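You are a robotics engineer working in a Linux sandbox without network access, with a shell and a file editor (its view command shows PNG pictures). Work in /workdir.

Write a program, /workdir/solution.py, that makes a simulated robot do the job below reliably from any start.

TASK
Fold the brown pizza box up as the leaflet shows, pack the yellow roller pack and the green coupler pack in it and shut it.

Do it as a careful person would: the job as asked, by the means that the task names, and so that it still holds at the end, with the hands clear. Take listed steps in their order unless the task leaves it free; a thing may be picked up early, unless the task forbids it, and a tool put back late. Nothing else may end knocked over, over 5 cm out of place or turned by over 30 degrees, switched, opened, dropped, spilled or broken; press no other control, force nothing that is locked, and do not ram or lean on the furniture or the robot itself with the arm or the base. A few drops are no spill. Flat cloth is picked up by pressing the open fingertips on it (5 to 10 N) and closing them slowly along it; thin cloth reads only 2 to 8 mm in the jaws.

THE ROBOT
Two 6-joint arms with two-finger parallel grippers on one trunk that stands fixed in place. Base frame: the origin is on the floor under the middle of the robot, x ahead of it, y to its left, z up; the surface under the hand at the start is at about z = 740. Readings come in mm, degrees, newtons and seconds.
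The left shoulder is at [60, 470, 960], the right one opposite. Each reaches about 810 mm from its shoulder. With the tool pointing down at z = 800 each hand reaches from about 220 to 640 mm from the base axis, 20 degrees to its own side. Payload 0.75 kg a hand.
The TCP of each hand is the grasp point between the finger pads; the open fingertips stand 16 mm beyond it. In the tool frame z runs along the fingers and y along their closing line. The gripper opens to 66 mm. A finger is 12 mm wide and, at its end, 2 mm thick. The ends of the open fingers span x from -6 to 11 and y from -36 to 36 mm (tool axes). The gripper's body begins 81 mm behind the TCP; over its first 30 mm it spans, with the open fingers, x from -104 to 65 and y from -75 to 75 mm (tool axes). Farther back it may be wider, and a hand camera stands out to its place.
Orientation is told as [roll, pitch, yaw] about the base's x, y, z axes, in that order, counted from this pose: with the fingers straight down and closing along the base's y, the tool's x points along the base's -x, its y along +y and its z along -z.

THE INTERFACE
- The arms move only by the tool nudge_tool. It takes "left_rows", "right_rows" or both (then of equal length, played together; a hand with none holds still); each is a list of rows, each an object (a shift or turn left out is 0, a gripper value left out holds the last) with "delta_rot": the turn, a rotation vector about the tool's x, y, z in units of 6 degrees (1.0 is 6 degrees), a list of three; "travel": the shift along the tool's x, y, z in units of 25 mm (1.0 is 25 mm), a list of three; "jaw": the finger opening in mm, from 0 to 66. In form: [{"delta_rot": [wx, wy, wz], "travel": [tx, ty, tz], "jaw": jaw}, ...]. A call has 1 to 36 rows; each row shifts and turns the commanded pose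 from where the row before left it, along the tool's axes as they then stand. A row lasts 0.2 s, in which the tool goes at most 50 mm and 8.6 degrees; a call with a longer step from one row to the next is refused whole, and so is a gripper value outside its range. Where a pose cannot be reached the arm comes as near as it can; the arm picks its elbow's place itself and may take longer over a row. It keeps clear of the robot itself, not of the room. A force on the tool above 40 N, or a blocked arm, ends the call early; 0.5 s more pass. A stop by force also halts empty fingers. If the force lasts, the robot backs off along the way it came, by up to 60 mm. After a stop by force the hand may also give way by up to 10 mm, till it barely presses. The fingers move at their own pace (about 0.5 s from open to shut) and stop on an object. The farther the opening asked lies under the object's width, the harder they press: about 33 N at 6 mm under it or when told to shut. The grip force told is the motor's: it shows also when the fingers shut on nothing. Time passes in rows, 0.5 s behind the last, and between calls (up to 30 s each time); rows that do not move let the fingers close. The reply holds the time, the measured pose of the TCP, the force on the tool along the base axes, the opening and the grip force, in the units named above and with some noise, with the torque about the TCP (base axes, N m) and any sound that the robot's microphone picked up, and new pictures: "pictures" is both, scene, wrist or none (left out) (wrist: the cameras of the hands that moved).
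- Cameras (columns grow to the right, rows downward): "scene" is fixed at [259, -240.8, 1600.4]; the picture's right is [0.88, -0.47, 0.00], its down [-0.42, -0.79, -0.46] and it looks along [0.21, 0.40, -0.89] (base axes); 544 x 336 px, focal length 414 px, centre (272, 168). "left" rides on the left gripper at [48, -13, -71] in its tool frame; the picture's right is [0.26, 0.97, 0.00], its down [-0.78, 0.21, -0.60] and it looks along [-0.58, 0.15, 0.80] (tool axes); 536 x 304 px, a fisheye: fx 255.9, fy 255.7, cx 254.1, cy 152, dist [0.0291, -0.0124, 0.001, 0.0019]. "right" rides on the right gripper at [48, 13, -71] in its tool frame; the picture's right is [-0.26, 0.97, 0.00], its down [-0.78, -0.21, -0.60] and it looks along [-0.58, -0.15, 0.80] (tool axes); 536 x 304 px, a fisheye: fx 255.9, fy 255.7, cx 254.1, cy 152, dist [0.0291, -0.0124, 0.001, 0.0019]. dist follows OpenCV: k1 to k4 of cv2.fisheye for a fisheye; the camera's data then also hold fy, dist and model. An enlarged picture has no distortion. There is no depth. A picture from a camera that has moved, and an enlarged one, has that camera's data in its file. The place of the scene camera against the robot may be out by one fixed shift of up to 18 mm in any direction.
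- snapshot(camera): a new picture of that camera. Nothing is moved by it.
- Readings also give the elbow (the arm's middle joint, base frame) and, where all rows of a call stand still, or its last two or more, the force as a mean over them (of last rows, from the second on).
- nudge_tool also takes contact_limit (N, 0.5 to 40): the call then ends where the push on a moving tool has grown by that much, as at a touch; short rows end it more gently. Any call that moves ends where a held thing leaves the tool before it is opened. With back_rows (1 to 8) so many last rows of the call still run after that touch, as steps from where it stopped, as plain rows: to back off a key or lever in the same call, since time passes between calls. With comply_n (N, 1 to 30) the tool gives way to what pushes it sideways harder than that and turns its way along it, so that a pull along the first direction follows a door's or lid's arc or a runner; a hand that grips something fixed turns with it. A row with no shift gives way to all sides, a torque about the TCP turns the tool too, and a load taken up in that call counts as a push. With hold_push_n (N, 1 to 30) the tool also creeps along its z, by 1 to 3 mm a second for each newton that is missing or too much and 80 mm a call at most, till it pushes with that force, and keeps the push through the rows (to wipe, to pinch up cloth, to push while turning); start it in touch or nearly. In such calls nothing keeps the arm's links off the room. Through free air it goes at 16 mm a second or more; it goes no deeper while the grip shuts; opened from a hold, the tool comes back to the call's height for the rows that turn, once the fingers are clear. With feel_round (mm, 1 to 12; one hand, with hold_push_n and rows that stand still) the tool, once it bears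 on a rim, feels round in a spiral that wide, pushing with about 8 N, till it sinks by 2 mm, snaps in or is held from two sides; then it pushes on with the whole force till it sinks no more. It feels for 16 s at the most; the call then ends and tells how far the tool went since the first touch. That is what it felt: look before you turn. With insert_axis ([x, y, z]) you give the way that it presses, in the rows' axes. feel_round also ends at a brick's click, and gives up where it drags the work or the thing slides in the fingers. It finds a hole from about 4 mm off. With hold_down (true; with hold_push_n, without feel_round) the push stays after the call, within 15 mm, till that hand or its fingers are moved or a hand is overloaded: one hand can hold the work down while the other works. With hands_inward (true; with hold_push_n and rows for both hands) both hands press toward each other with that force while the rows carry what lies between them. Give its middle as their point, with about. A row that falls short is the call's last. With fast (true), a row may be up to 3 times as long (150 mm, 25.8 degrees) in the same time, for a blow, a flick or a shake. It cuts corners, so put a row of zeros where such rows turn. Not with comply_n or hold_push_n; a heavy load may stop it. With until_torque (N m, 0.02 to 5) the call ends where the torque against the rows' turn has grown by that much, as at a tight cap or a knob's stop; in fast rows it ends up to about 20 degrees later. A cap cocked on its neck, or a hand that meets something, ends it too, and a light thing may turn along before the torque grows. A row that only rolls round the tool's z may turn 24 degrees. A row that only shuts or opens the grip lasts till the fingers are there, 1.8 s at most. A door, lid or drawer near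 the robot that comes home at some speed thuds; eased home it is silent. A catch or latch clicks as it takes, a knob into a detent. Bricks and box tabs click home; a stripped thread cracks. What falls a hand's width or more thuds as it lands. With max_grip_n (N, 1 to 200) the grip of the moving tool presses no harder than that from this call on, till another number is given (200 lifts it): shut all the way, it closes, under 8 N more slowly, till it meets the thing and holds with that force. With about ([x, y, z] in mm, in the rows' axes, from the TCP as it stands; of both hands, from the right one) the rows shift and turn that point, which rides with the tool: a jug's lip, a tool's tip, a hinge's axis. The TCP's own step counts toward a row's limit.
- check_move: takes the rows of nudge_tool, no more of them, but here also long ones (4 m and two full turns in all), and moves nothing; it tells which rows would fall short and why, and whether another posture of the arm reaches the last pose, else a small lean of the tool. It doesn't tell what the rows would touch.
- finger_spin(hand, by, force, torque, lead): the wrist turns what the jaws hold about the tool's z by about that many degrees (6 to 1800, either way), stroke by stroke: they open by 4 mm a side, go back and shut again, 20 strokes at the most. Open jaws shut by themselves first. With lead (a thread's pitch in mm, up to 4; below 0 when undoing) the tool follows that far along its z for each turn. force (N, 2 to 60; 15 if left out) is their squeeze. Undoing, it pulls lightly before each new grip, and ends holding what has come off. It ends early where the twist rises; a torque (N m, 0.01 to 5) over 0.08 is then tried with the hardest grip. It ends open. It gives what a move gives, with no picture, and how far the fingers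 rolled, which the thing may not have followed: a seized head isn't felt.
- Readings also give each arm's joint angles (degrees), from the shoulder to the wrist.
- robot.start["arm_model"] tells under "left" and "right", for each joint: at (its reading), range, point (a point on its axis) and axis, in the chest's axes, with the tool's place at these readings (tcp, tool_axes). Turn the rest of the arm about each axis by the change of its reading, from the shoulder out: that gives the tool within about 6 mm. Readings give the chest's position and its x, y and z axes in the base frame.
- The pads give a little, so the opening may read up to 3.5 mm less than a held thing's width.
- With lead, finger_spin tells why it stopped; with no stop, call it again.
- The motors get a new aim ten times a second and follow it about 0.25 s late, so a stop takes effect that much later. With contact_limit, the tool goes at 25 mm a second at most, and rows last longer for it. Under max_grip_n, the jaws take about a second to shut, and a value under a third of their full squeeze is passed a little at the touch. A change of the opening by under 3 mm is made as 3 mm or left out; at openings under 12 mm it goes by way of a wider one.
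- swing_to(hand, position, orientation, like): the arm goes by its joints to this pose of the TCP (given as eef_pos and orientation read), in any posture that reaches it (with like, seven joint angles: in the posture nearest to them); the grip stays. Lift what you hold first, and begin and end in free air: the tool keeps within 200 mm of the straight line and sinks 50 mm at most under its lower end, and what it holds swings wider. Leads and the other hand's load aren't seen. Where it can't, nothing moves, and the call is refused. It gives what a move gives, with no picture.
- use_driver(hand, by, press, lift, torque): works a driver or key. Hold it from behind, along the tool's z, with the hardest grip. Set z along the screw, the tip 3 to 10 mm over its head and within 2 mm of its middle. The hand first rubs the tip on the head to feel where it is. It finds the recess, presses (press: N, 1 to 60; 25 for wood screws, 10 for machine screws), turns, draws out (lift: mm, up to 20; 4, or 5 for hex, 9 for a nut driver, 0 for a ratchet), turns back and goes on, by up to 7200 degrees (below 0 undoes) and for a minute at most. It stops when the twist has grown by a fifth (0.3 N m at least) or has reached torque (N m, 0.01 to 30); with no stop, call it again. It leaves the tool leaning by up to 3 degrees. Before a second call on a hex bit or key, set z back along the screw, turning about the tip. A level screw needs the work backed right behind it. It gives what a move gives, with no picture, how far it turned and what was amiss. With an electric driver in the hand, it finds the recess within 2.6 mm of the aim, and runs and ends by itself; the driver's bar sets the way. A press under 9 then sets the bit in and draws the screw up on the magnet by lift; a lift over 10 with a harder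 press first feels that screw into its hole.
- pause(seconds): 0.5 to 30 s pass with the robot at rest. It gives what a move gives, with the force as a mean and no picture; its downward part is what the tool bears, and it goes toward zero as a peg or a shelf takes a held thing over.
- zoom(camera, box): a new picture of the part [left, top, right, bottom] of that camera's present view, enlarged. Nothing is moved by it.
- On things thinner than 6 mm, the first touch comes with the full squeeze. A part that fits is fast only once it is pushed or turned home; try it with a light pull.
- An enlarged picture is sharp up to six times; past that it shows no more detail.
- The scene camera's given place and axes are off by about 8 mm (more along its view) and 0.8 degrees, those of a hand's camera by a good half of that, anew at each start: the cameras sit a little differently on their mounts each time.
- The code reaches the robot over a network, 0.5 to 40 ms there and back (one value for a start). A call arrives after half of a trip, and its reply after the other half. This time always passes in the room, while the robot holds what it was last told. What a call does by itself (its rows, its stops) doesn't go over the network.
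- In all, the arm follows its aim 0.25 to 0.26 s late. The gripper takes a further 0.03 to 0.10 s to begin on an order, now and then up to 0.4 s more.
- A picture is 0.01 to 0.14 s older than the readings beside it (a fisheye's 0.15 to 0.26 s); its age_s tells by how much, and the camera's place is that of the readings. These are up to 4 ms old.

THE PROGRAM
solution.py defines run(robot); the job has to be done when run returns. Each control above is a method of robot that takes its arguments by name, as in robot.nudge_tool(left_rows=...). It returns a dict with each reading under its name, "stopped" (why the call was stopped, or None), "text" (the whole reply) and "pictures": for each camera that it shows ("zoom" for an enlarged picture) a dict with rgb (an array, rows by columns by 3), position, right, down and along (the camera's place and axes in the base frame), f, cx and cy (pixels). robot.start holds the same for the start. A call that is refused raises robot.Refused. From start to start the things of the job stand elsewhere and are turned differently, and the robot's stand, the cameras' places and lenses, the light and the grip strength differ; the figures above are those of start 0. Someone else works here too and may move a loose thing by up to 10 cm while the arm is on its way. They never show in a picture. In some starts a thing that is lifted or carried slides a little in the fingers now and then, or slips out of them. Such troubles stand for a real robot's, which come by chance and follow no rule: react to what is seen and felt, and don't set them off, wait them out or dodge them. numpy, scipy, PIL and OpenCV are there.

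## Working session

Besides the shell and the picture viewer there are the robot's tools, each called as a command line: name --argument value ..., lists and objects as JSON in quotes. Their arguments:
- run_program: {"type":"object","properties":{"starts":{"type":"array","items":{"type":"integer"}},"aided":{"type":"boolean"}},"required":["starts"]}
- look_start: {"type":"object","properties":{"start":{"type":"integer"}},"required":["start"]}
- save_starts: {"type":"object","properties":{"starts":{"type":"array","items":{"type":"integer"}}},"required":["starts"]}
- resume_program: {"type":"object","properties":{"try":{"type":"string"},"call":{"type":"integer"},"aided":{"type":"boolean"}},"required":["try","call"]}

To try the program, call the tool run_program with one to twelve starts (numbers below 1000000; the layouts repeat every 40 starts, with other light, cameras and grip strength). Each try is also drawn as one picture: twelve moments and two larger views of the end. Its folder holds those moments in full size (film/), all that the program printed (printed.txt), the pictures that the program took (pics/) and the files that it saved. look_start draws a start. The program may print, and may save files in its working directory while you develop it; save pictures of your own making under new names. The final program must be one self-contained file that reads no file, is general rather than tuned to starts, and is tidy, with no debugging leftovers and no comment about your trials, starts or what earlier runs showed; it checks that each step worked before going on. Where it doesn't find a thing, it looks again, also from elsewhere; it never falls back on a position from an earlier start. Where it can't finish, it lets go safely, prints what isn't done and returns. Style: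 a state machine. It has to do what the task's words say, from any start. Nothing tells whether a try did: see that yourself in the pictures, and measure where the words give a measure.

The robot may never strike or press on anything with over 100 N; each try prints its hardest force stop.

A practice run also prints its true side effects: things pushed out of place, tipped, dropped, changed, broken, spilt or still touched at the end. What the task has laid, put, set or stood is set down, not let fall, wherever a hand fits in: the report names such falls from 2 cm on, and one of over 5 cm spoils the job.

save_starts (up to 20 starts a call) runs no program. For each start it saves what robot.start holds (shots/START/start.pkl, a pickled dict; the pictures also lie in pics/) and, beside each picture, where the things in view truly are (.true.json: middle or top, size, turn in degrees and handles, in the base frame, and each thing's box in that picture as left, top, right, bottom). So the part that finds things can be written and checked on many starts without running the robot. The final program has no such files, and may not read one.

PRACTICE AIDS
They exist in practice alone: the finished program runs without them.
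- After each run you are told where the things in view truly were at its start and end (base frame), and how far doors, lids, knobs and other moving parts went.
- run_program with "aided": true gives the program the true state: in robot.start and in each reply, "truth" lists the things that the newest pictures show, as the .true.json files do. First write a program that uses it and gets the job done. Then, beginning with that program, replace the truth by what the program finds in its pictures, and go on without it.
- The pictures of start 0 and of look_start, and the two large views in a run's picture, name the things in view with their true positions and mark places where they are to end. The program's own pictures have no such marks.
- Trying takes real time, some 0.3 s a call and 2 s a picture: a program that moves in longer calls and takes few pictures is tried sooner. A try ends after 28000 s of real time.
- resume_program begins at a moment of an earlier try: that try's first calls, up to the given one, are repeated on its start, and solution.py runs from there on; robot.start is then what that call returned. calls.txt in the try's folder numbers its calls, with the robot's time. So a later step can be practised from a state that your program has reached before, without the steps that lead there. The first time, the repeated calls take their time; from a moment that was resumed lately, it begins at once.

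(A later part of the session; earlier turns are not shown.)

```bash
cd /workdir; cat src/a_geom.py src/b_arm.py
```

```text
"""Fold a pizza box from its flat blank, pack two packs in it and shut the lid.

Units are mm, degrees and newtons; poses are 4 x 4 matrices. The box frame lies on the table under the
middle of the box's floor, with x toward the far side wall and y toward the lid.
"""
from functools import cached_property
from itertools import combinations, product

import cv2
import numpy as np
from scipy.optimize import least_squares
from scipy.spatial import ConvexHull
from scipy.spatial.transform import Rotation

RAD = np.pi / 180
TABLE = 740.0
X, Y, Z = np.eye(3)


class Failure(Exception):
    """A step that cannot be finished."""


# ---------------------------------------------------------------- geometry

def sin(angle):
    return np.sin(angle * RAD)


def cos(angle):
    return np.cos(angle * RAD)


def unit(v):
    return v / (np.linalg.norm(v, axis=-1, keepdims=True) + 1e-12)


def shift(x=0.0, y=0.0, z=0.0):
    pose = np.eye(4)
    pose[:3, 3] = x, y, z
    return pose


def turn(axis, angle):
    """Rotation about a unit axis through the origin."""
    x, y, z = axis
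    cross = np.array([[0, -z, y], [z, 0, -x], [-y, x, 0]])
    pose = np.eye(4)
    pose[:3, :3] += sin(angle) * cross + (1 - cos(angle)) * cross @ cross
    return pose


def twist(v):
    """Pose from a shift and a rotation vector."""
    return shift(*v[:3]) @ turn(unit(v[3:]), np.linalg.norm(v[3:]))


def untwist(pose):
    return np.r_[pose[:3, 3], Rotation.from_matrix(pose[:3, :3]).as_rotvec() / RAD]


def invert(pose):
    return np.linalg.inv(pose)


def apply(pose, points):
    return np.asarray(points, float) @ pose[:3, :3].T + pose[:3, 3]


def blend(a, b, share):
    return a @ twist(share * untwist(invert(a) @ b))


def steps(a, b, size):
    """Values from a to b, both included, at most size apart."""
    return np.linspace(a, b, 1 + max(1, int(np.ceil(abs(b - a) / size))))


DOWN = np.diag([-1.0, 1.0, -1.0, 1.0])


def leaning(toward, lean, yaw):
    """A tool that points down, yawed, with its top leant toward a compass direction."""
    return turn((-sin(toward), cos(toward), 0), lean) @ turn(Z, yaw) @ DOWN


# ---------------------------------------------------------------- arms

UPPER_ARM = np.array([59.55, 0.0, 300.0])
FOREARM, HAND = 300.0, 199.7
FLANGE = turn(Y, 90)
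LOWEST = np.array([-170, -95, 26, -165, 18, -168])
HIGHEST = np.array([170, 67, 162, 165, 120, 168])
EASY_LOW = np.array([-170, -60, 52, -120, 33, -145])
EASY_HIGH = np.array([170, 60, 140, 120, 105, 145])
STIFFNESS = np.array([130, 265, 227, 30, 37, 10]) * RAD * 1000    # N mm for a degree
PLAY = np.array([0.04, 0.18, 0.1, 0.06, 0.05, 0.03])              # how far a link trails its motor
OPEN = 66.0
TIP_X, TIP_Z, TIP_HALF = 4.2, 16.0, 5.8                           # the fingers' ends in the tool frame


def stretch(q):
    """How far out the wrist is from the shoulder, in metres."""
    return 0.306 * sin(q[1] + 11.2) + 0.3 * sin(q[1] + q[2])


def friction(q):
    """How far each moving joint trails its command."""
    return np.array([0.14, 0.38 + 0.95 * stretch(q), 0.36, 0.21, 0.2, 0.13])


def sag(q):
    return np.array([0, 0.15 + 2.15 * stretch(q), 0.42, 0, 0, 0])


def tip(y=0.0):
    """The middle of a finger's end, y from the tool's axis."""
    return np.array([TIP_X, y, TIP_Z])


def tool_at(point, attitude, y=0.0):
    """The tool pose with this attitude that puts tip(y) at a point."""
    return shift(*point) @ attitude @ shift(*-tip(y))


class Arm:
    """One arm, moved in true joint angles: its calibration, sag, friction and load are fed forward."""

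    def __init__(self, link, name):
        self.link, self.name = link, name
        self.side = 1 if name == "right" else -1
        self.shoulder = np.array([60.0, -470.0 * self.side, 960.0])
        self.offset = np.zeros(6)       # true joint angles less the readings
        self.camera = invert(self.reading()) @ View(link.state["pictures"][name]).told
        self.mount = np.zeros(6)        # twist of the camera from that told place
        self.blind = None               # pixels of the camera that the open fingers hide
        self.trim = np.zeros(6)
        self.drag = np.zeros(6)         # sense of each joint's last motion
        self.load = np.zeros(6)
        self.jaw = OPEN
        self.rest = None                # where the hand waits, and looks at the work from
        self.command = self.reading()
        self.aim = self.inverse(self.command)

    def chain(self, q):
        """The frames of the six joints and of the tool."""
        s = self.side
        frames = [shift(*self.shoulder) @ turn(Z, s * q[0])]
        for step in (turn(Y, q[1]), shift(*UPPER_ARM) @ turn(Y, q[2] - 90), shift(FOREARM) @ turn(X, s * q[3]),
                     turn(Y, q[4]), turn(X, s * q[5]), shift(HAND) @ FLANGE):
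            frames.append(frames[-1] @ step)
        return frames

    def forward(self, q):
        return self.chain(q)[-1]

    def inverse(self, poses):
        """Joint angles for one or many tool poses; not a number beyond the arm's length."""
        wrist = poses[..., :3, 3] - HAND * poses[..., :3, 2] - self.shoulder
        upper, span = np.linalg.norm(UPPER_ARM), np.linalg.norm(wrist, axis=-1)
        span = np.where((span < upper + FOREARM) & (span > 50), span, np.nan)
        crook = np.arctan2(UPPER_ARM[0], UPPER_ARM[2]) / RAD
        rise = np.arccos((upper ** 2 + span ** 2 - FOREARM ** 2) / (2 * upper * span)) / RAD
        bend = np.arccos((upper ** 2 + FOREARM ** 2 - span ** 2) / (2 * upper * FOREARM)) / RAD
        waist = np.arctan2(wrist[..., 1], wrist[..., 0]) / RAD
        lift = np.arccos(wrist[..., 2] / span) / RAD - rise - crook
        elbow = 180 - bend + crook
        pitch = lift + elbow - 90
        along = np.stack([cos(waist) * cos(pitch), sin(waist) * cos(pitch), -sin(pitch)], axis=-1)
        across = np.stack([-sin(waist), cos(waist), 0 * waist], axis=-1)
        m = np.stack([along, across, np.cross(along, across)], axis=-2) @ poses[..., :3, :3]
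        return np.stack([self.side * waist, lift, elbow, self.side * np.arctan2(m[..., 1, 2], -m[..., 2, 2]) / RAD,
                         np.arccos(np.clip(m[..., 0, 2], -1, 1)) / RAD,
                         self.side * np.arctan2(m[..., 0, 1], -m[..., 0, 0]) / RAD], axis=-1)

    def strain(self, poses):
        """How awkward each series of tool poses is; infinite where the arm cannot go through it."""
        q = self.inverse(poses) - self.offset
        possible = ((q > LOWEST) & (q < HIGHEST)).all(axis=(-2, -1))
        possible &= (abs(np.diff(q, axis=-2)) < 60).all(axis=(-2, -1))
        excess = np.maximum(0, np.maximum(EASY_LOW - q, q - EASY_HIGH)).sum(axis=-1).max(axis=-1)
        return np.where(possible, excess, np.inf)

    def torques(self, q, wrench):
        """Joint torques for a force and a moment about the TCP."""
        frames = self.chain(q)
        axes = np.array([f[:3, k] for f, k in zip(frames, (2, 1, 1, 0, 1, 0))])
        axes[[0, 3, 5]] *= self.side
        levers = frames[-1][:3, 3] - np.array([f[:3, 3] for f in frames[:6]])
        return np.cross(axes, levers) @ wrench[:3] + axes @ wrench[3:]

    def lag(self, at=0.0):
        """From where tip(at) is to where it is aimed."""
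        return apply(self.goal(), tip(at)) - apply(self.pose(), tip(at))

    def softness(self, at=0.0):
        """The matrix that takes a force at tip(at) to how far it gives way."""
        lever = self.goal()[:3, :3] @ tip(at)
        torques = np.array([self.torques(self.aim, np.r_[axis, np.cross(lever, axis)]) for axis in (X, Y, Z)])
        return torques / STIFFNESS @ torques.T * RAD

    def reading(self):
        roll, pitch, yaw = self.link.state[self.name + "_orientation"]
        return shift(*self.link.state[self.name + "_eef_pos"]) @ turn(Z, yaw) @ turn(Y, pitch) @ turn(X, roll) @ DOWN

    def joints(self):
        """The true joint angles, from the readings."""
        read = self.inverse(self.reading())
        effort = (self.inverse(self.command) - read + sag(read)) / friction(read)
        return read + self.offset - PLAY * np.clip(effort, -1, 1)

    def pose(self):
        return self.forward(self.joints())

    def eye(self, pose):
        return pose @ self.camera @ twist(self.mount)

    def goal(self):
        return self.forward(self.aim)

    def gap(self):
        return self.link.state[self.name + "_finger_gap"]

    def force(self):
        return np.array(self.link.state[self.name + "_contact_force"])

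    def anchor(self, pose):
        """Swing to a pose as it is read, which makes the commanded pose known."""
        angles = Rotation.from_matrix((pose @ DOWN)[:3, :3]).as_euler("xyz", degrees=True)
        self.link.call("swing_to", hand=self.name, position=pose[:3, 3].tolist(), orientation=angles.tolist(),
                       like=list(self.link.state[self.name + "_joint angles"]))
        self.command, self.trim, self.drag, self.load = pose, np.zeros(6), np.zeros(6), np.zeros(6)
        self.aim = self.joints()

    def send(self, targets, **options):
        """Command a list of (joint readings, opening), a row each; steps too long for a row are split."""
        rows, poses, pose = [], [], self.command
        for q, jaw in targets:
            start, end = pose, self.forward(q)
            step = untwist(invert(start) @ end)
            count = int(max(np.linalg.norm(step[:3]) / 48, np.linalg.norm(step[3:]) / 8.4)) + 1
            for k in range(1, count + 1):
                before, pose = pose, blend(start, end, k / count)
                step = untwist(invert(before) @ pose)
                rows.append({"travel": (step[:3] / 25).tolist(), "delta_rot": (step[3:] / 6).tolist(),
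                             "jaw": float(np.clip(jaw, 0, OPEN))})
                poses.append(pose)
        for first in range(0, len(rows), 36):
            reply = self.link.call("nudge_tool", **{self.name + "_rows": rows[first:first + 36]}, **options)
            self.command, self.jaw = poses[first:first + 36][-1], rows[first:first + 36][-1]["jaw"]
            if reply["stopped"]:
                read = self.inverse(self.reading())
                self.command = self.forward(read - 0.85 * sag(read))
                self.aim, self.load = self.joints(), np.zeros(6)
                return False
        return True

    def feed(self, q):
        yielding = (friction(q) + PLAY) * self.drag + self.torques(q, self.load) / STIFFNESS
        return q - self.offset + self.trim - sag(q) + yielding

    def follow(self, path, push=(0, 0, 0), at=0.0, rest=0, **options):
        """Play a list of (true joint angles, opening), pushing at tip(at) with one force, or one for each."""
        if not np.isfinite([q for q, _ in path]).all():
            raise Failure(f"the {self.name} hand cannot reach far enough")
        targets, start = [], self.load
        for k, ((q, jaw), force) in enumerate(zip(path, np.broadcast_to(push, (len(path), 3)))):
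            motion = q - self.aim
            if abs(motion).max() > 1e-3:
                self.drag = np.tanh(motion / max(0.02, 0.06 * abs(motion).max()))
            wrench = np.r_[force, np.cross(self.forward(q)[:3, :3] @ tip(at), force)]
            self.load = start + (wrench - start) * min(1.0, (k + 1) / min(2, len(path)))
            self.aim = q
            targets.append((self.feed(q), jaw))
        return self.send(targets + targets[-1:] * rest, **options)

    def move(self, way, mm=10.0, degrees=4.0, push=(0, 0, 0), **options):
        """Go along straight lines through poses, or (pose, opening) pairs, so far in a row."""
        way = way if isinstance(way, list) else [way]
        path, forces, pose, jaw = [], [], self.goal(), self.jaw
        for item, force in zip(way, np.broadcast_to(push, (len(way), 3))):
            end, end_jaw = item if isinstance(item, tuple) else (item, jaw)
            step = untwist(invert(pose) @ end)
            count = int(max(np.linalg.norm(step[:3]) / mm, np.linalg.norm(step[3:]) / degrees) - 1e-3) + 1
            for share in np.arange(1, count + 1) / count:
                path.append((self.inverse(blend(pose, end, share)), jaw + share * (end_jaw - jaw)))
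                forces.append(force)
            pose, jaw = end, end_jaw
        return self.follow(path, forces, **options)

    def grip(self, jaw, rows=3, **options):
        return self.send([(self.inverse(self.command), jaw)] * rows, **options)

    def settle(self, tolerance=1.0, tries=2):
        """Trim away what is left between the aim and the measured pose, in free air."""
        for _ in range(tries):
            error = self.aim - self.joints()
            miss = untwist(invert(self.pose()) @ self.goal())
            if np.linalg.norm(miss[:3]) < tolerance and np.linalg.norm(miss[3:]) < 0.4 * tolerance:
                return
            sense = np.where(abs(error) > 0.06, np.sign(error), self.drag)
            onward = sense * self.drag > 0.5
            self.trim += np.where(onward | (abs(self.drag) < 0.5), 0.8, 0.5) * error
            self.drag = np.where(onward, sense, 0.8 * sense)
            self.send([(self.feed(self.aim), self.jaw)])

    def raised(self, q, height):
        """The joints with the tool lifted to a height over the table, drawn in where the arm is too short."""
        pose = self.forward(q)
        if pose[2, 3] >= TABLE + height:
            return q
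        pose[2, 3] = TABLE + height
        while not self.inverse(pose)[2] > 24:
            pose[:2, 3] += 3 * unit(self.shoulder[:2] - pose[:2, 3])
        return self.inverse(pose)

    def route(self, start, end, height):
        """Joint angles for each row of a way up to a height, across by the joints and down."""
        up, over = self.raised(start, height), self.raised(end, height)
        path = []
        for a, b, floor in ((start, up, 0), (up, over, height), (over, end, 0)):
            first, last = self.forward(a), self.forward(b)
            count = int(np.ceil(max(abs(b - a).max() / 7.5, np.linalg.norm((last - first)[:3, 3]) / 30) - 1e-3))
            for share in np.arange(1, count + 1) / max(count, 1):
                path.append(self.raised(a + share * (b - a), floor) if floor else self.inverse(blend(first, last, share)))
        return path or [end]

    def travel(self, path, jaw=OPEN):
        self.trim = 0.5 * self.trim
        if not self.follow([(q, jaw) for q in path], rest=1):
            raise Failure(f"the {self.name} arm was stopped on its way")

    def go(self, pose, height):
        self.travel(self.route(self.aim, self.inverse(pose), height))


class Link:
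    """The robot's controls and its latest readings."""

    def __init__(self, robot):
        self.robot, self.state = robot, robot.start

    def call(self, control, **arguments):
        reply = getattr(self.robot, control)(**arguments)
        if "left_eef_pos" in reply:
            self.state = reply
        return reply
```

```bash
cd /workdir; cat src/c_card.py
```

```text
# ---------------------------------------------------------------- the blank

CARD = 3.0
SIDE, FRONT, EAR, WING, LID, FLAP = 91.5, 81.6, 78.15, 86.9, 134.7, 288.0     # creases, from the floor's middle
TOP, INNER, INNER_EDGE = 134.6, 141.3, 193.0
WALL, EAR_LENGTH, WING_WIDTH, FLAP_LENGTH = 53.4, 60.3, 45.4, 45.6
CREASE_MOMENT = 220.0       # N mm, about what a long crease takes once it yields
SIDES = (("far", 1), ("near", -1))


def mirrored(half):
    return half + [(-x, y) for x, y in reversed(half)]


def blank():
    """name: (parent, the crease's outward direction, its distance, the outline as it lies flat)."""
    panels = {
        "floor": (None, None, 0, mirrored([(SIDE, -FRONT), (SIDE, FRONT)])),
        "front": ("floor", -Y, FRONT, mirrored([(92.7, -FRONT), (92.7, -TOP)])),
        "top": ("front", -Y, TOP, mirrored([(89.2, -TOP), (88.9, -INNER)])),
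        "inner": ("top", -Y, INNER, mirrored([(88.9, -INNER), (86.1, -193), (68, -193), (66, -195.9),
                                              (34.5, -195.9), (32.5, -193)])),
        "back": ("floor", Y, FRONT, mirrored([(92.7, FRONT), (92.7, LID)])),
        "lid": ("back", Y, LID, mirrored([(87.4, LID), (87.4, FLAP)])),
        "flap": ("lid", Y, FLAP, mirrored([(82.7, FLAP), (70.7, 333.6)])),
    }
    wall = [(SIDE, -EAR), (144.9, -EAR), (144.9, EAR), (SIDE, EAR)]
    ear = [(94.7, EAR), (142.9, EAR), (143, 118.3), (132.9, 138.5), (94.7, 138.5)]
    wing = [(WING, 141.1), (96.3, 143.3), (105.7, 149.6), (114.9, 159.8), (123.7, 173.7), (132.4, 191),
            (132.3, 264.4), (WING, 282.2)]
    for side, s in SIDES:
        panels[side + " wall"] = ("floor", s * X, SIDE, [(s * x, y) for x, y in wall])
        panels[side + " wing"] = ("lid", s * X, WING, [(s * x, y) for x, y in wing])
        for end, e in (("front", -1), ("back", 1)):
            panels[f"{side} {end} ear"] = (side + " wall", e * Y, EAR, [(s * x, e * y) for x, y in ear])
    return panels


PANELS = blank()
CREASES = list(PANELS)[1:]
OUTLINES = [np.array(panel[3], np.float32) for panel in PANELS.values()]


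def rim_samples():
    """Points along the panels' outlines: the panel's number, the point and the outward direction."""
    owners, points, outward = [], [], []
    for number, outline in enumerate(OUTLINES):
        sense = np.sign(cv2.contourArea(outline, oriented=True))
        for a, b in zip(outline, np.roll(outline, -1, axis=0)):
            length = np.linalg.norm(b - a)
            count = int((length - 2) / 6)
            for k in range(count):
                owners.append(number)
                points.append([*(a + unit(b - a) * (2 + (k + 0.5) / count * (length - 4))), 0])
                outward.append(sense * np.cross([*unit(b - a), 0], Z))
    return np.array(owners), np.array(points), np.array(outward)


def fine_outline(outline):
    """An outline with corners every 20 mm, so that it stays true in a fisheye."""
    pairs = zip(outline, np.roll(outline, -1, axis=0))
    points = np.vstack([np.linspace(a, b, int(np.linalg.norm(b - a) / 20) + 1, endpoint=False) for a, b in pairs])
    return np.c_[points, np.zeros(len(points))]


def panel_mask(outline):
    """A panel drawn at two pixels a millimetre, with the origin at pixel (400, 400)."""
    return cv2.fillPoly(np.zeros((1100, 800), np.uint8), [np.round(outline * 2 + 400).astype(np.int32)], 1) > 0


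def face_samples(number):
    """Points all over a panel, its rim included."""
    grid = np.mgrid[-144:145:9, -198:340:9, 0:1].reshape(3, -1).T
    inside = PANEL_MASKS[number][grid[:, 1] * 2 + 400, grid[:, 0] * 2 + 400]
    return np.vstack([grid[inside], RIM_POINT[RIM_OWNER == number], FINE_OUTLINES[number]])


RIM_OWNER, RIM_POINT, RIM_OUTWARD = rim_samples()
FINE_OUTLINES = [fine_outline(outline) for outline in OUTLINES]
PANEL_MASKS = [panel_mask(outline) for outline in OUTLINES]
FACES = {name: face_samples(number) for number, name in enumerate(PANELS)}
FACE_OWNER = np.repeat(list(FACES), [len(face) for face in FACES.values()])


class Box:
    """Where the blank lies and how far each crease is folded."""

    NAMES = ["x", "y", "yaw"] + CREASES

    def __init__(self, values=None):
        self.values = np.zeros(len(self.NAMES)) if values is None else np.array(values, float)

    def __getitem__(self, name):
        return self.values[self.NAMES.index(name)]

    def placed(self, x, y, yaw):
        return Box([x, y, yaw, *self.values[3:]])

    def folded(self, angles):
        return Box([angles.get(name, value) for name, value in zip(self.NAMES, self.values)])

    def frame(self):
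        return shift(self["x"], self["y"], TABLE) @ turn(Z, self["yaw"])

    @cached_property
    def local(self):
        """For each panel, the pose in the box frame that takes its flat outline to the middle of its thickness."""
        poses = {"floor": shift(z=CARD / 2)}
        for name, angle in zip(CREASES, self.values[3:]):
            parent, outward, distance, _ = PANELS[name]
            fold = turn((outward[1], -outward[0], 0), angle)
            fold[:3, 3] = distance * (outward - fold[:3, :3] @ outward)
            poses[name] = poses[parent] @ fold
        return poses

    @cached_property
    def cloud(self):
        """Points all over the card, in the box frame."""
        return np.vstack([apply(self.local[name], face) for name, face in FACES.items()])

    def panels(self):
        return self.frame() @ np.array(list(self.local.values()))

    def outlines(self):
        return [apply(pose, outline) for pose, outline in zip(self.panels(), FINE_OUTLINES)]

    def rim(self, eye):
        """The rim samples on the faces that are turned toward an eye, and their outward directions."""
        poses = self.panels()
        facing = np.sign(np.einsum("ij,ij->i", eye - poses[:, :3, 3], poses[:, :3, 2]))
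        local = RIM_POINT + np.outer(facing[RIM_OWNER], Z * CARD / 2)
        turns = poses[RIM_OWNER, :3, :3]
        return (np.einsum("nij,nj->ni", turns, local) + poses[RIM_OWNER, :3, 3],
                np.einsum("nij,nj->ni", turns, RIM_OUTWARD))

    def first_hit(self, eye, points):
        """How far behind each point the ray from an eye first meets another panel than the point's own."""
        length = np.linalg.norm(points - eye, axis=1)
        nearest = np.full(len(points), np.inf)
        for number, (pose, mask) in enumerate(zip(self.panels(), PANEL_MASKS)):
            start = apply(invert(pose), eye)
            rays = (points - eye) @ pose[:3, :3]
            share = (np.sign(start[2]) * CARD / 2 - start[2]) / (rays[:, 2] + 1e-9)
            cell = np.clip((start[:2] + share[:, None] * rays[:, :2]) * 2 + 400.5, 0, [799, 1099]).astype(int)
            hit = mask[cell[:, 1], cell[:, 0]] & (share > 0) & (RIM_OWNER != number)
            nearest[hit] = np.minimum(nearest[hit], (share[hit] - 1) * length[hit])
        return nearest
```

```bash
cd /workdir; cat src/d_see.py src/e_sight.py
```

```text
# ---------------------------------------------------------------- pictures

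def sample(image, pixels):
    """Bilinear samples of an image; zero outside it."""
    grid = (pixels.reshape(-1, pixels.shape[-2], 2) - 0.5).astype(np.float32)
    return cv2.remap(image, grid, None, cv2.INTER_LINEAR).reshape(pixels.shape[:-1] + image.shape[2:])


def steepest_fall(image, pixels, normals, reach, usable=None):
    """For each pixel, where along its normal the image falls most steeply, and by how much."""
    offsets = np.arange(-reach - 1, reach + 1.01, 0.5)
    line = pixels[:, None] + offsets[None, :, None] * normals[:, None]
    along = normals[:, None, ::-1] * [1, -1]
    profile = sum(sample(image, line + k * along) for k in (-1, 0, 1)) / 3
    fall = profile[:, :-2] - profile[:, 2:]
    if usable is not None:
        good = sample(usable, line) > 0.99
        fall = fall * (good[:, :-2] & good[:, 2:] & good[:, [len(offsets) // 2]])
    best = np.clip(fall.argmax(axis=1), 1, fall.shape[1] - 2)
    a, b, c = (fall[np.arange(len(best)), best + k] for k in (-1, 0, 1))
    peak = offsets[best + 1] + 0.5 * np.clip(0.5 * (a - c) / np.minimum(a - 2 * b + c, -1e-6), -1, 1)
    return pixels + peak[:, None] * normals, np.where((a > 0) & (c > 0), b, 0)


class View:
    """A picture, the pose of its camera (right, down, along) and how far that pose is trusted."""

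    def __init__(self, picture, blind=None, doubt=(1.0, 0.2)):
        self.rgb = picture["rgb"].astype(np.float32)
        self.lens = {key: picture[key] for key in ("f", "fy", "cx", "cy", "dist") if key in picture}
        self.told = shift(*picture["position"])
        self.told[:3, :3] = Rotation.from_matrix(np.c_[picture["right"], picture["down"], picture["along"]]).as_matrix()
        self.pose = self.told
        self.doubt = np.repeat(doubt, 3)
        self.brightness = cv2.GaussianBlur(self.rgb.max(axis=2), (0, 0), 0.7)
        self.warmth = cv2.GaussianBlur(self.rgb[..., 0] - self.rgb[..., 2], (0, 0), 0.7)
        self.usable = np.ones_like(self.warmth) if blind is None else 1 - blind.astype(np.float32)
        self.evidence = self.rim_usable = self.contrast = None

    def project(self, points, pose=None):
        x, y, z = np.moveaxis(apply(invert(self.pose if pose is None else pose), points), -1, 0)
        lens = self.lens
        if "dist" in lens:
            radius = np.hypot(x, y) + 1e-9
            angle = np.minimum(np.arctan2(radius, z), 1.5)
            scale = angle * (1 + sum(k * angle ** (2 * n + 2) for n, k in enumerate(lens["dist"]))) / radius
        else:
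            scale = 1 / np.maximum(z, 1.0)
        return np.stack([lens["cx"] + lens["f"] * scale * x, lens["cy"] + lens.get("fy", lens["f"]) * scale * y], -1)

    def normals(self, points, along, outward, pose=None):
        """The pixels of points on an edge, and the edge's outward normals there."""
        pixels = self.project(points, pose)
        normals = unit(self.project(points + 0.1 * along, pose) - pixels)[:, ::-1] * [1, -1]
        sense = np.sum(normals * (self.project(points + 0.1 * outward, pose) - pixels), axis=1, keepdims=True)
        return pixels, normals * np.sign(sense)

    def draw(self, outlines, pose=None):
        mask = np.zeros(self.warmth.shape, np.uint8)
        corners = np.round(np.clip(self.project(np.vstack(outlines), pose) - 0.5, -2000, 2000) * 16).astype(np.int32)
        for polygon in np.split(corners, np.cumsum([len(outline) for outline in outlines])[:-1]):
            cv2.fillPoly(mask, [polygon], 1, shift=4)
        return mask

    def classify(self, card=None):
        """Rate each pixel from 1 (brown card) to -1 (table); dark grey things, as the arms, rate 0."""
        colour = self.warmth / (self.brightness + 8)
        lit = (self.usable > 0) & (self.brightness > 0.35 * np.percentile(self.brightness, 90))
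        near = np.ones_like(lit) if card is None else cv2.dilate(card, np.ones((61, 61), np.uint8)) > 0
        if (lit & near).sum() < 2000:
            near = np.ones_like(lit)
        values = colour[lit & near]
        low, high = np.percentile(values, [8, 92])
        for _ in range(4):
            split = (low + high) / 2
            low, high = np.median(values[values <= split]), np.median(values[values >= split])
        high = max(high, low + 0.2)
        rating = np.clip((colour - (low + high) / 2) / (0.3 * (high - low)), -1, 1)
        table = np.percentile(self.brightness[lit & near & (rating < 0)], 70)
        trust = np.clip((self.brightness / table - np.where(rating > 0, 0.12, 0.55)) / 0.15, 0, 1)
        coloured = self.rgb[..., 1] > 1.15 * self.rgb[..., 0] + 25
        self.evidence = (rating * trust * self.usable * ~coloured).astype(np.float32)
        dark = ((rating < 0) & (self.brightness < 0.4 * table)).astype(np.uint8)
        robot = cv2.dilate(cv2.morphologyEx(dark, cv2.MORPH_OPEN, np.ones((5, 5), np.uint8)), np.ones((7, 7), np.uint8))
        self.rim_usable = self.usable * (1 - robot)
        self.contrast = (high - low) * table

    def overlap(self, outlines, pose=None):
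        return float(self.evidence.ravel() @ self.draw(outlines, pose).ravel())

    def find_rim(self, box, pose, reach):
        """Match the box's visible rim samples with edges: their numbers, the edge pixels, normals and weights."""
        eye = pose[:3, 3]
        points, outward = box.rim(eye)
        along = np.cross(outward, box.panels()[RIM_OWNER, :3, 2])
        away = unit(np.cross(along, points - eye))
        steep = np.sum(away * outward, axis=1)
        behind = box.first_hit(eye, points + 3.5 * away * np.sign(steep)[:, None])
        clear = (box.first_hit(eye, points) > -2) & (behind > 12) & (abs(steep) > 0.15)
        numbers = np.flatnonzero(clear)
        if not len(numbers):
            return numbers, np.zeros((0, 2)), np.zeros((0, 2)), np.zeros(0)
        pixels, normals = self.normals(points[numbers], along[numbers], outward[numbers], pose)
        edges, fall = steepest_fall(self.warmth, pixels, normals, reach, self.rim_usable)
        found = fall > 0.08 * self.contrast
        weights = np.where(np.isinf(behind[numbers]), 1.0, 0.5)
        return numbers[found], edges[found], normals[found], weights[found]


def descend(score, spreads, rounds=3):
    """Maximise a score from zero by searching each value in turn, over ever finer grids."""
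    values, active = np.zeros(len(spreads)), np.flatnonzero(spreads)
    for fineness in 0.5 ** np.arange(rounds):
        for k in active:
            trials = [values + np.eye(len(values))[k] * step * spreads[k] * fineness
                      for step in (0, -0.4, 0.4, -0.8, 0.8, -1.2, 1.2, -1.8, 1.8, -2.4, 2.4)]
            values = max(trials, key=score)
    return values


def refine(box, spreads, views, start, reaches):
    """Fit the box and small twists of the cameras to the edges in the views.

    The unknowns are the box's values and six for each view; spreads and the views' doubts are their priors.
    Returns the unknowns, their information matrix and the share of the rim samples that fit.
    """
    prior = np.concatenate([spreads] + [view.doubt for view in views])
    active, count = np.flatnonzero(prior), len(spreads)

    def state(x):
        poses = [view.pose @ twist(x[count + 6 * k:count + 6 * k + 6]) for k, view in enumerate(views)]
        return Box(box.values + x[:count]), poses

    def misses(x, matches):
        moved, poses = state(x)
        return np.concatenate([np.sum((view.project(moved.rim(pose[:3, 3])[0][numbers], pose) - edges) * normals, 1)
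                               for view, pose, (numbers, edges, normals, _) in zip(views, poses, matches)])

    x = start.copy()
    for reach in reaches:
        moved, poses = state(x)
        matches = [view.find_rim(moved, pose, reach) for view, pose in zip(views, poses)]
        weights = np.concatenate([match[3] for match in matches])
        miss = misses(x, matches)
        slopes = np.array([(misses(x + np.eye(len(x))[k] * 0.01, matches) - miss) / 0.01 for k in active]).T
        step = np.zeros(len(active))
        for _ in range(4):
            trust = weights / (1 + ((miss + slopes @ step) / (reach / 4)) ** 2) / 0.7 ** 2
            information = (slopes.T * trust) @ slopes + np.diag(prior[active] ** -2.0)
            step = -np.linalg.solve(information, (slopes.T * trust) @ miss + x[active] / prior[active] ** 2)
        x[active] += step
    return x, information, int(np.sum(abs(miss + slopes @ step) < 0.8))


def locate_camera(view, box, search):
    """The pose of a view's camera against the flat blank, its information matrix and the edges that fit."""
    outlines = box.outlines()
    view.classify(view.draw(outlines))

    def score(turns):
        return view.overlap(outlines, view.pose @ twist(np.r_[0, 0, 0, turns]))

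    span = np.linspace(-search, search, 11)
    coarse = max((np.array([a, b, 0.0]) for a in span for b in span), key=score)
    turns = coarse + descend(lambda v: score(coarse + v), search * np.array([0.12, 0.12, 0.2]))
    fixed = np.zeros(len(box.values))
    x, information, fitting = refine(box, fixed, [view], np.r_[fixed, 0, 0, 0, turns], (14, 11, 8, 6, 4, 2.5, 2))
    return view.pose @ twist(x[-6:]), information, fitting


def finger_edges(gap):
    """The outlines of the fingers' ends as a hand camera sees them: points, directions along and outward."""
    rows = []
    for s in (-1, 1):
        y = s * (gap / 2 + 0.6)
        far, near = np.array([-0.333, s * 0.086, -1]), np.array([0.22, s * 0.377, -1])
        rows += [([TIP_X - TIP_HALF, y, TIP_Z] + d * far, far, (-1, -s, 0)) for d in np.arange(2, 40, 3)]
        rows += [([TIP_X + TIP_HALF, y, TIP_Z] + d * near, near, (1, 0.2 * s, 0.3)) for d in np.arange(2, 26, 2)]
        rows += [((TIP_X + x, y, TIP_Z), X, (0, -s, 0.3)) for x in np.linspace(-4, 4, 6)]
    return [np.array(column, float) for column in zip(*rows)]


def match_fingers(view, brightness, told, gap):
    """Find the open fingers in a hand camera that is told to sit at a pose in the tool frame.

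    Returns the camera's twist from there, and a function that gives the misses in pixels for any twist.
    """
    points, along, outward = finger_edges(gap)
    dark = -cv2.GaussianBlur(np.minimum(brightness, 110), (0, 0), 1.5)
    _, normals = view.normals(points, along, outward, told)
    shifts = np.mgrid[-16:16.1:1.5, -16:16.1:1.5, -20:20.1:2.5].reshape(3, -1).T
    pixels = view.project(points - shifts[:, None], told)
    score = (sample(dark, pixels - 3 * normals) - sample(dark, pixels + 3 * normals)).sum(axis=1)
    mount = np.r_[shifts[score.argmax()] @ told[:3, :3], 0, 0, 0]
    for reach in (5, 3, 2):
        pixels, normals = view.normals(points, along, outward, told @ twist(mount))
        edges, fall = steepest_fall(-brightness, pixels, normals, reach)

        def misses(v):
            return np.sum((view.project(points, told @ twist(v)) - edges) * normals, axis=1)[fall > 6]

        mount = least_squares(lambda v: np.r_[misses(v) / 0.3, v[:3] / 8, v[3:] / 0.4], mount, loss="cauchy").x
    return mount, misses


def hidden_by_fingers(brightness):
    """The pixels of a hand camera that are dark in every picture: the fingers and the lens's rim."""
    dark = (brightness < 0.5 * np.median(brightness[:80])).astype(np.uint8)
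    dark = cv2.morphologyEx(dark, cv2.MORPH_CLOSE, np.ones((25, 25), np.uint8))
    return cv2.dilate(dark, np.ones((7, 7), np.uint8)) > 0


def find_box(view, box, reach, turns):
    """The box's place in a view of the whole table, by trying its shape at all shifts and turns up to some size."""
    cell, size = 5.0, 170
    view.classify(view.draw(box.outlines()) if reach < 200 else None)
    span = np.arange(-reach - size * cell / 2, reach + size * cell / 2 + 1, cell)
    plane = np.stack([*np.meshgrid(box["x"] + span, box["y"] + span), np.full((len(span),) * 2, TABLE + CARD)], axis=-1)
    seen = sample(view.evidence, view.project(plane))
    eye, best = view.pose[:3, 3], (-np.inf,)
    for yaw in box["yaw"] + np.arange(-turns, turns + 0.1, 2):
        shape = np.zeros((size, size), np.uint8)
        for outline in box.placed(box["x"], box["y"], yaw).outlines():
            shadow = eye + (outline - eye) * (TABLE + CARD - eye[2]) / (outline[:, 2:] - eye[2])
            cv2.fillPoly(shape, [np.round((shadow[:, :2] - box.values[:2]) / cell + size / 2).astype(np.int32)], 1)
        template = 3.0 * shape - 2.0 * cv2.dilate(shape, np.ones((9, 9), np.uint8))
        _, score, _, cells = cv2.minMaxLoc(cv2.matchTemplate(seen, template.astype(np.float32), cv2.TM_CCORR))
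        best = max(best, (score / abs(template).sum(), *box.values[:2] - reach + cell * np.array(cells), yaw))
    return box.placed(*best[1:]), best[0]


# ---------------------------------------------------------------- cameras and calibration

def hidden(eye, points, links, radius=50.0):
    """Which points some links, each a pair of ends, hide from an eye."""
    rays = unit(points - eye)
    spots = np.vstack([np.linspace(a, b, 12) for a, b in links]) - eye
    return (np.linalg.norm(np.cross(rays[:, None], spots), axis=-1) < radius).any(axis=1)


class Sight:
    """The three cameras, and their calibration together with the arms on the flat blank."""

    WORK = np.mgrid[240:561:40, -120:481:40, TABLE + 20:TABLE + 21].reshape(3, -1).T

    def __init__(self, link, arms):
        self.link, self.arms = link, arms
        self.lenses = {name: View(picture) for name, picture in link.state["pictures"].items()}
        self.fixes = dict.fromkeys(self.lenses, np.eye(4))      # corrections for the cameras, the hands at rest
        for arm in arms:
            arm.rest = self.rest_pose(arm)

    def rest_pose(self, arm):
        """A pose beside the work in which the hand's camera sees it, and the arm hides little from the scene camera."""
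        middle, best = np.array([380.0, 170.0, TABLE]), (np.inf,)
        for swing, reach, height, roll in product(range(-30, 81, 10), (200, 260, 320), (400, 450), (0, 180)):
            wrist = apply(shift(*arm.shoulder[:2], TABLE + height) @ turn(Z, -arm.side * swing), reach * X)
            along = unit(middle - wrist)
            right = unit(np.cross(along, Z))
            camera = np.eye(4)
            camera[:3, :3] = np.c_[right, np.cross(along, right), along]
            attitude = (camera @ turn(Z, roll) @ turn(X, -13) @ invert(arm.camera))[:3, :3]
            pose = shift(*wrist + HAND * attitude[:, 2])
            pose[:3, :3] = attitude
            strain = arm.strain(pose[None])
            if np.isfinite(strain) and pose[2, 3] > TABLE + 270 and 230 < pose[0, 3] < 430:
                joints = [frame[:3, 3] for frame in arm.chain(arm.inverse(pose))]
                share = hidden(self.lenses["scene"].told[:3, 3], self.WORK, zip(joints[1:], joints[2:])).mean()
                inward = max(0.0, 420 + arm.side * (pose[1, 3] - middle[1]))
                best = min(best, (100 * share + strain / 3 + inward / 15 + np.linalg.norm(wrist - middle) / 60, pose.tolist()))
        return np.array(best[1])

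    def correction(self, name):
        """The motion that takes a camera's told pose to its true one."""
        for arm in self.arms:
            if arm.name == name:
                return self.fixes[name] @ arm.eye(arm.pose()) @ invert(arm.reading() @ arm.camera)
        return self.fixes[name]

    def overview(self, name="scene"):
        view = View(self.link.call("snapshot", camera=name)["pictures"][name])
        view.pose = self.correction(name) @ view.told
        return view

    def close_up(self, name, points, margin=15):
        """An enlarged picture that holds these points, from the scene camera or from a hand at rest."""
        lens = self.lenses[name]
        told = {arm.name: arm.reading() @ arm.camera for arm in self.arms}.get(name, lens.told)
        pixels = lens.project(points, self.correction(name) @ told)
        size = np.array(lens.warmth.shape[::-1], float)
        low, high = np.clip([pixels.min(axis=0) - margin, pixels.max(axis=0) + margin], 0, size)
        span = size * np.clip(((high - low) / size).max(), 1 / 6, 1 if name == "scene" else 0.75)
        corner = np.clip((low + high - span) / 2, 0, size - span)
        reply = self.link.call("zoom", camera=name, box=[*corner.tolist(), *(corner + span).tolist()])
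        view = View(reply["pictures"]["zoom"], doubt=(0.3, 0.02) if name == "scene" else (0.6, 0.1))
        view.pose = self.correction(name) @ view.told
        return view

    def from_hand(self, arm):
        view = View(self.link.call("snapshot", camera=arm.name)["pictures"][arm.name], arm.blind, doubt=(1.2, 0.3))
        view.pose = arm.eye(arm.pose())
        return view

    def viewpoints(self, arm, box, count):
        """Tool poses over the blank that show much of its rim and differ as much as can be in the joints."""
        lens = self.lenses[arm.name]
        height, width = lens.warmth.shape
        rim = box.rim(apply(box.frame(), 500 * Z))[0]
        rim = rim[np.isinf(box.first_hit(apply(box.frame(), 5000 * Z), rim + 5 * box.rim(Z)[1]))]
        random, found = np.random.default_rng(0), []
        for _ in range(2500):
            point = apply(box.frame(), random.uniform((-110, -270, 60), (50, 280, 130)))
            toward = np.arctan2(*(arm.shoulder - point)[1::-1]) / RAD
            pose = tool_at(point, leaning(toward + random.uniform(-70, 70), random.uniform(0, 35), random.uniform(0, 360)))
            q = arm.inverse(pose)
            if not (32 < q[2] < 145 and 25 < q[4] < 115 and abs(q[5]) < 135 and q[1] < 66 and point[0] > 270):
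                continue
            u, v = lens.project(rim, arm.eye(pose)).T
            near = np.linalg.norm(rim - point, axis=1) < 300
            seen = near & (u > 30) & (u < width - 30) & (v > 15) & (v < 0.55 * height + 0.35 * abs(u - width / 2))
            found.append((seen.sum(), q))
        if len(found) < 3 * count:
            raise Failure(f"the {arm.name} hand cannot get a view of the blank")
        found.sort(key=lambda item: -item[0])
        pool = np.array([q for _, q in found[:max(3 * count, len(found) // 3)]])
        scaled, chosen = pool / [12, 12, 20, 15, 15, 50], [0]
        while len(chosen) < count:
            chosen.append(np.linalg.norm(scaled[:, None] - scaled[chosen], axis=2).min(axis=1).argmax())
        first = arm.raised(pool[0], 190)
        return [arm.forward(q) for q in [first, *sorted(pool[chosen], key=lambda q: q[5])]]

    @staticmethod
    def lookouts(arm):
        """Tool poses from which a hand sees the table's near edge, its middle and its far side."""
        y = {"left": 330, "right": -150}[arm.name]
        return [shift(x, y, TABLE + 220) @ turn(Y, pitch) @ DOWN for x, pitch in ((290, 20), (360, 5), (420, -12))]

    def survey(self, arm, box, count=10):
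        """Pictures of the blank from a hand, each with the joint readings."""
        shots = []
        for pose in self.viewpoints(arm, box, count) + self.lookouts(arm):
            arm.go(pose, 60)
            shots.append((arm.joints() - arm.offset, self.from_hand(arm)))
        arm.go(arm.rest, 130)
        return shots

    def fit_arms(self, box, sightings, fingers):
        """Fit joint offsets, camera mounts and the blank's place to the cameras' poses over the blank."""
        def misses(x):
            frame = box.placed(*x[24:]).frame()
            parts = [(x[24:] - start[24:]) / [40, 40, 4]]
            for arm, (offset, mount) in zip(self.arms, x[:24].reshape(2, 2, 6)):
                parts += [offset / 2.0, mount / np.repeat([7.0, 0.6], 3), fingers[arm.name](mount) / 2.0]
                seat = arm.camera @ twist(mount)
                parts += [weight @ untwist(invert(frame @ camera) @ arm.forward(q + offset) @ seat)
                          for q, camera, weight in sightings[arm.name]]
            return np.concatenate(parts)

        start = np.r_[np.ravel([(arm.offset, arm.mount) for arm in self.arms]), box.values[:3]]
        x = least_squares(misses, start, loss="cauchy", f_scale=2.5, max_nfev=25).x
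        for arm, (offset, mount) in zip(self.arms, x[:24].reshape(2, 2, 6)):
            arm.aim, arm.offset, arm.mount = arm.aim + offset - arm.offset, offset, mount
        return box.placed(*x[24:])

    def calibrate(self, box, shots):
        """Calibrate the arms from their surveys; returns the blank's place and how many pictures agree."""
        fingers, sightings = {}, {arm.name: [] for arm in self.arms}
        for arm in self.arms:
            views = [view for _, view in shots[arm.name]]
            brightness = np.percentile([view.brightness for view in views], 75, axis=0).astype(np.float32)
            arm.blind = hidden_by_fingers(brightness)
            arm.mount, fingers[arm.name] = match_fingers(views[0], brightness, arm.camera, arm.gap())
        for thorough in (False, True):
            for arm in self.arms:
                kept = sightings[arm.name] = []
                for q, view in shots[arm.name]:
                    view.usable = 1 - arm.blind.astype(np.float32)
                    view.pose, view.doubt = arm.eye(arm.forward(q + arm.offset)), np.repeat([20.0, 5.0], 3)
                    search = 2 if thorough else 6 if len(kept) > 1 else 16
                    camera, information, fitting = locate_camera(view, box, search)
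                    if fitting >= 35:
                        spread = np.linalg.inv(information) * 4 + np.diag(np.repeat([1.0, 0.25], 3) ** 2)
                        kept.append((q, invert(box.frame()) @ camera, np.linalg.cholesky(np.linalg.inv(spread)).T))
                        if not thorough and len(kept) in (1, 2, 4):
                            box = self.fit_arms(box, sightings, fingers)
                box = self.fit_arms(box, sightings, fingers)
        self.errors = {arm.name: np.array([weight @ untwist(invert(box.frame() @ camera) @ arm.eye(arm.forward(q + arm.offset)))
                                           for q, camera, weight in sightings[arm.name]]) for arm in self.arms}
        return box, min(int(np.sum(np.linalg.norm(e.reshape(-1, 6), axis=1) < 5)) for e in self.errors.values())

    def align(self, name, box):
        """Correct a camera's pose so that it sees the flat blank where the hands do; returns the edges that fit."""
        for search in (4.0 if name == "scene" else 1.5, 0.3):
            view = self.close_up(name, np.vstack(box.outlines()), margin=8 + 6 * search)
            view.doubt = np.repeat([20.0, 1.0] if name == "scene" else [2.0, 0.6], 3)
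            camera, _, fitting = locate_camera(view, box, search)
            self.fixes[name] = camera @ invert(view.pose) @ self.fixes[name]
        return fitting

    def track(self, box, spreads, views):
        """The box that fits the views best, within spreads (by name) of the given one, and the edges that fit."""
        spreads = np.array([spreads.get(name, 0.0) for name in Box.NAMES])
        for view in views:
            view.classify(view.draw(box.outlines()))

        def score(change):
            outlines = Box(box.values + change).outlines()
            prior = np.sum((change / np.maximum(spreads, 1e-9)) ** 2)
            return sum(view.overlap(outlines) for view in views) - 12 * prior

        start = np.r_[descend(score, spreads), np.zeros(6 * len(views))]
        x, information, fitting = refine(box, spreads, views, start, (7, 5, 3, 2))
        self.doubts = dict(zip(np.array(Box.NAMES)[spreads > 0], np.sqrt(np.diag(np.linalg.inv(information)))))
        return Box(box.values + x[:len(spreads)]), fitting
```

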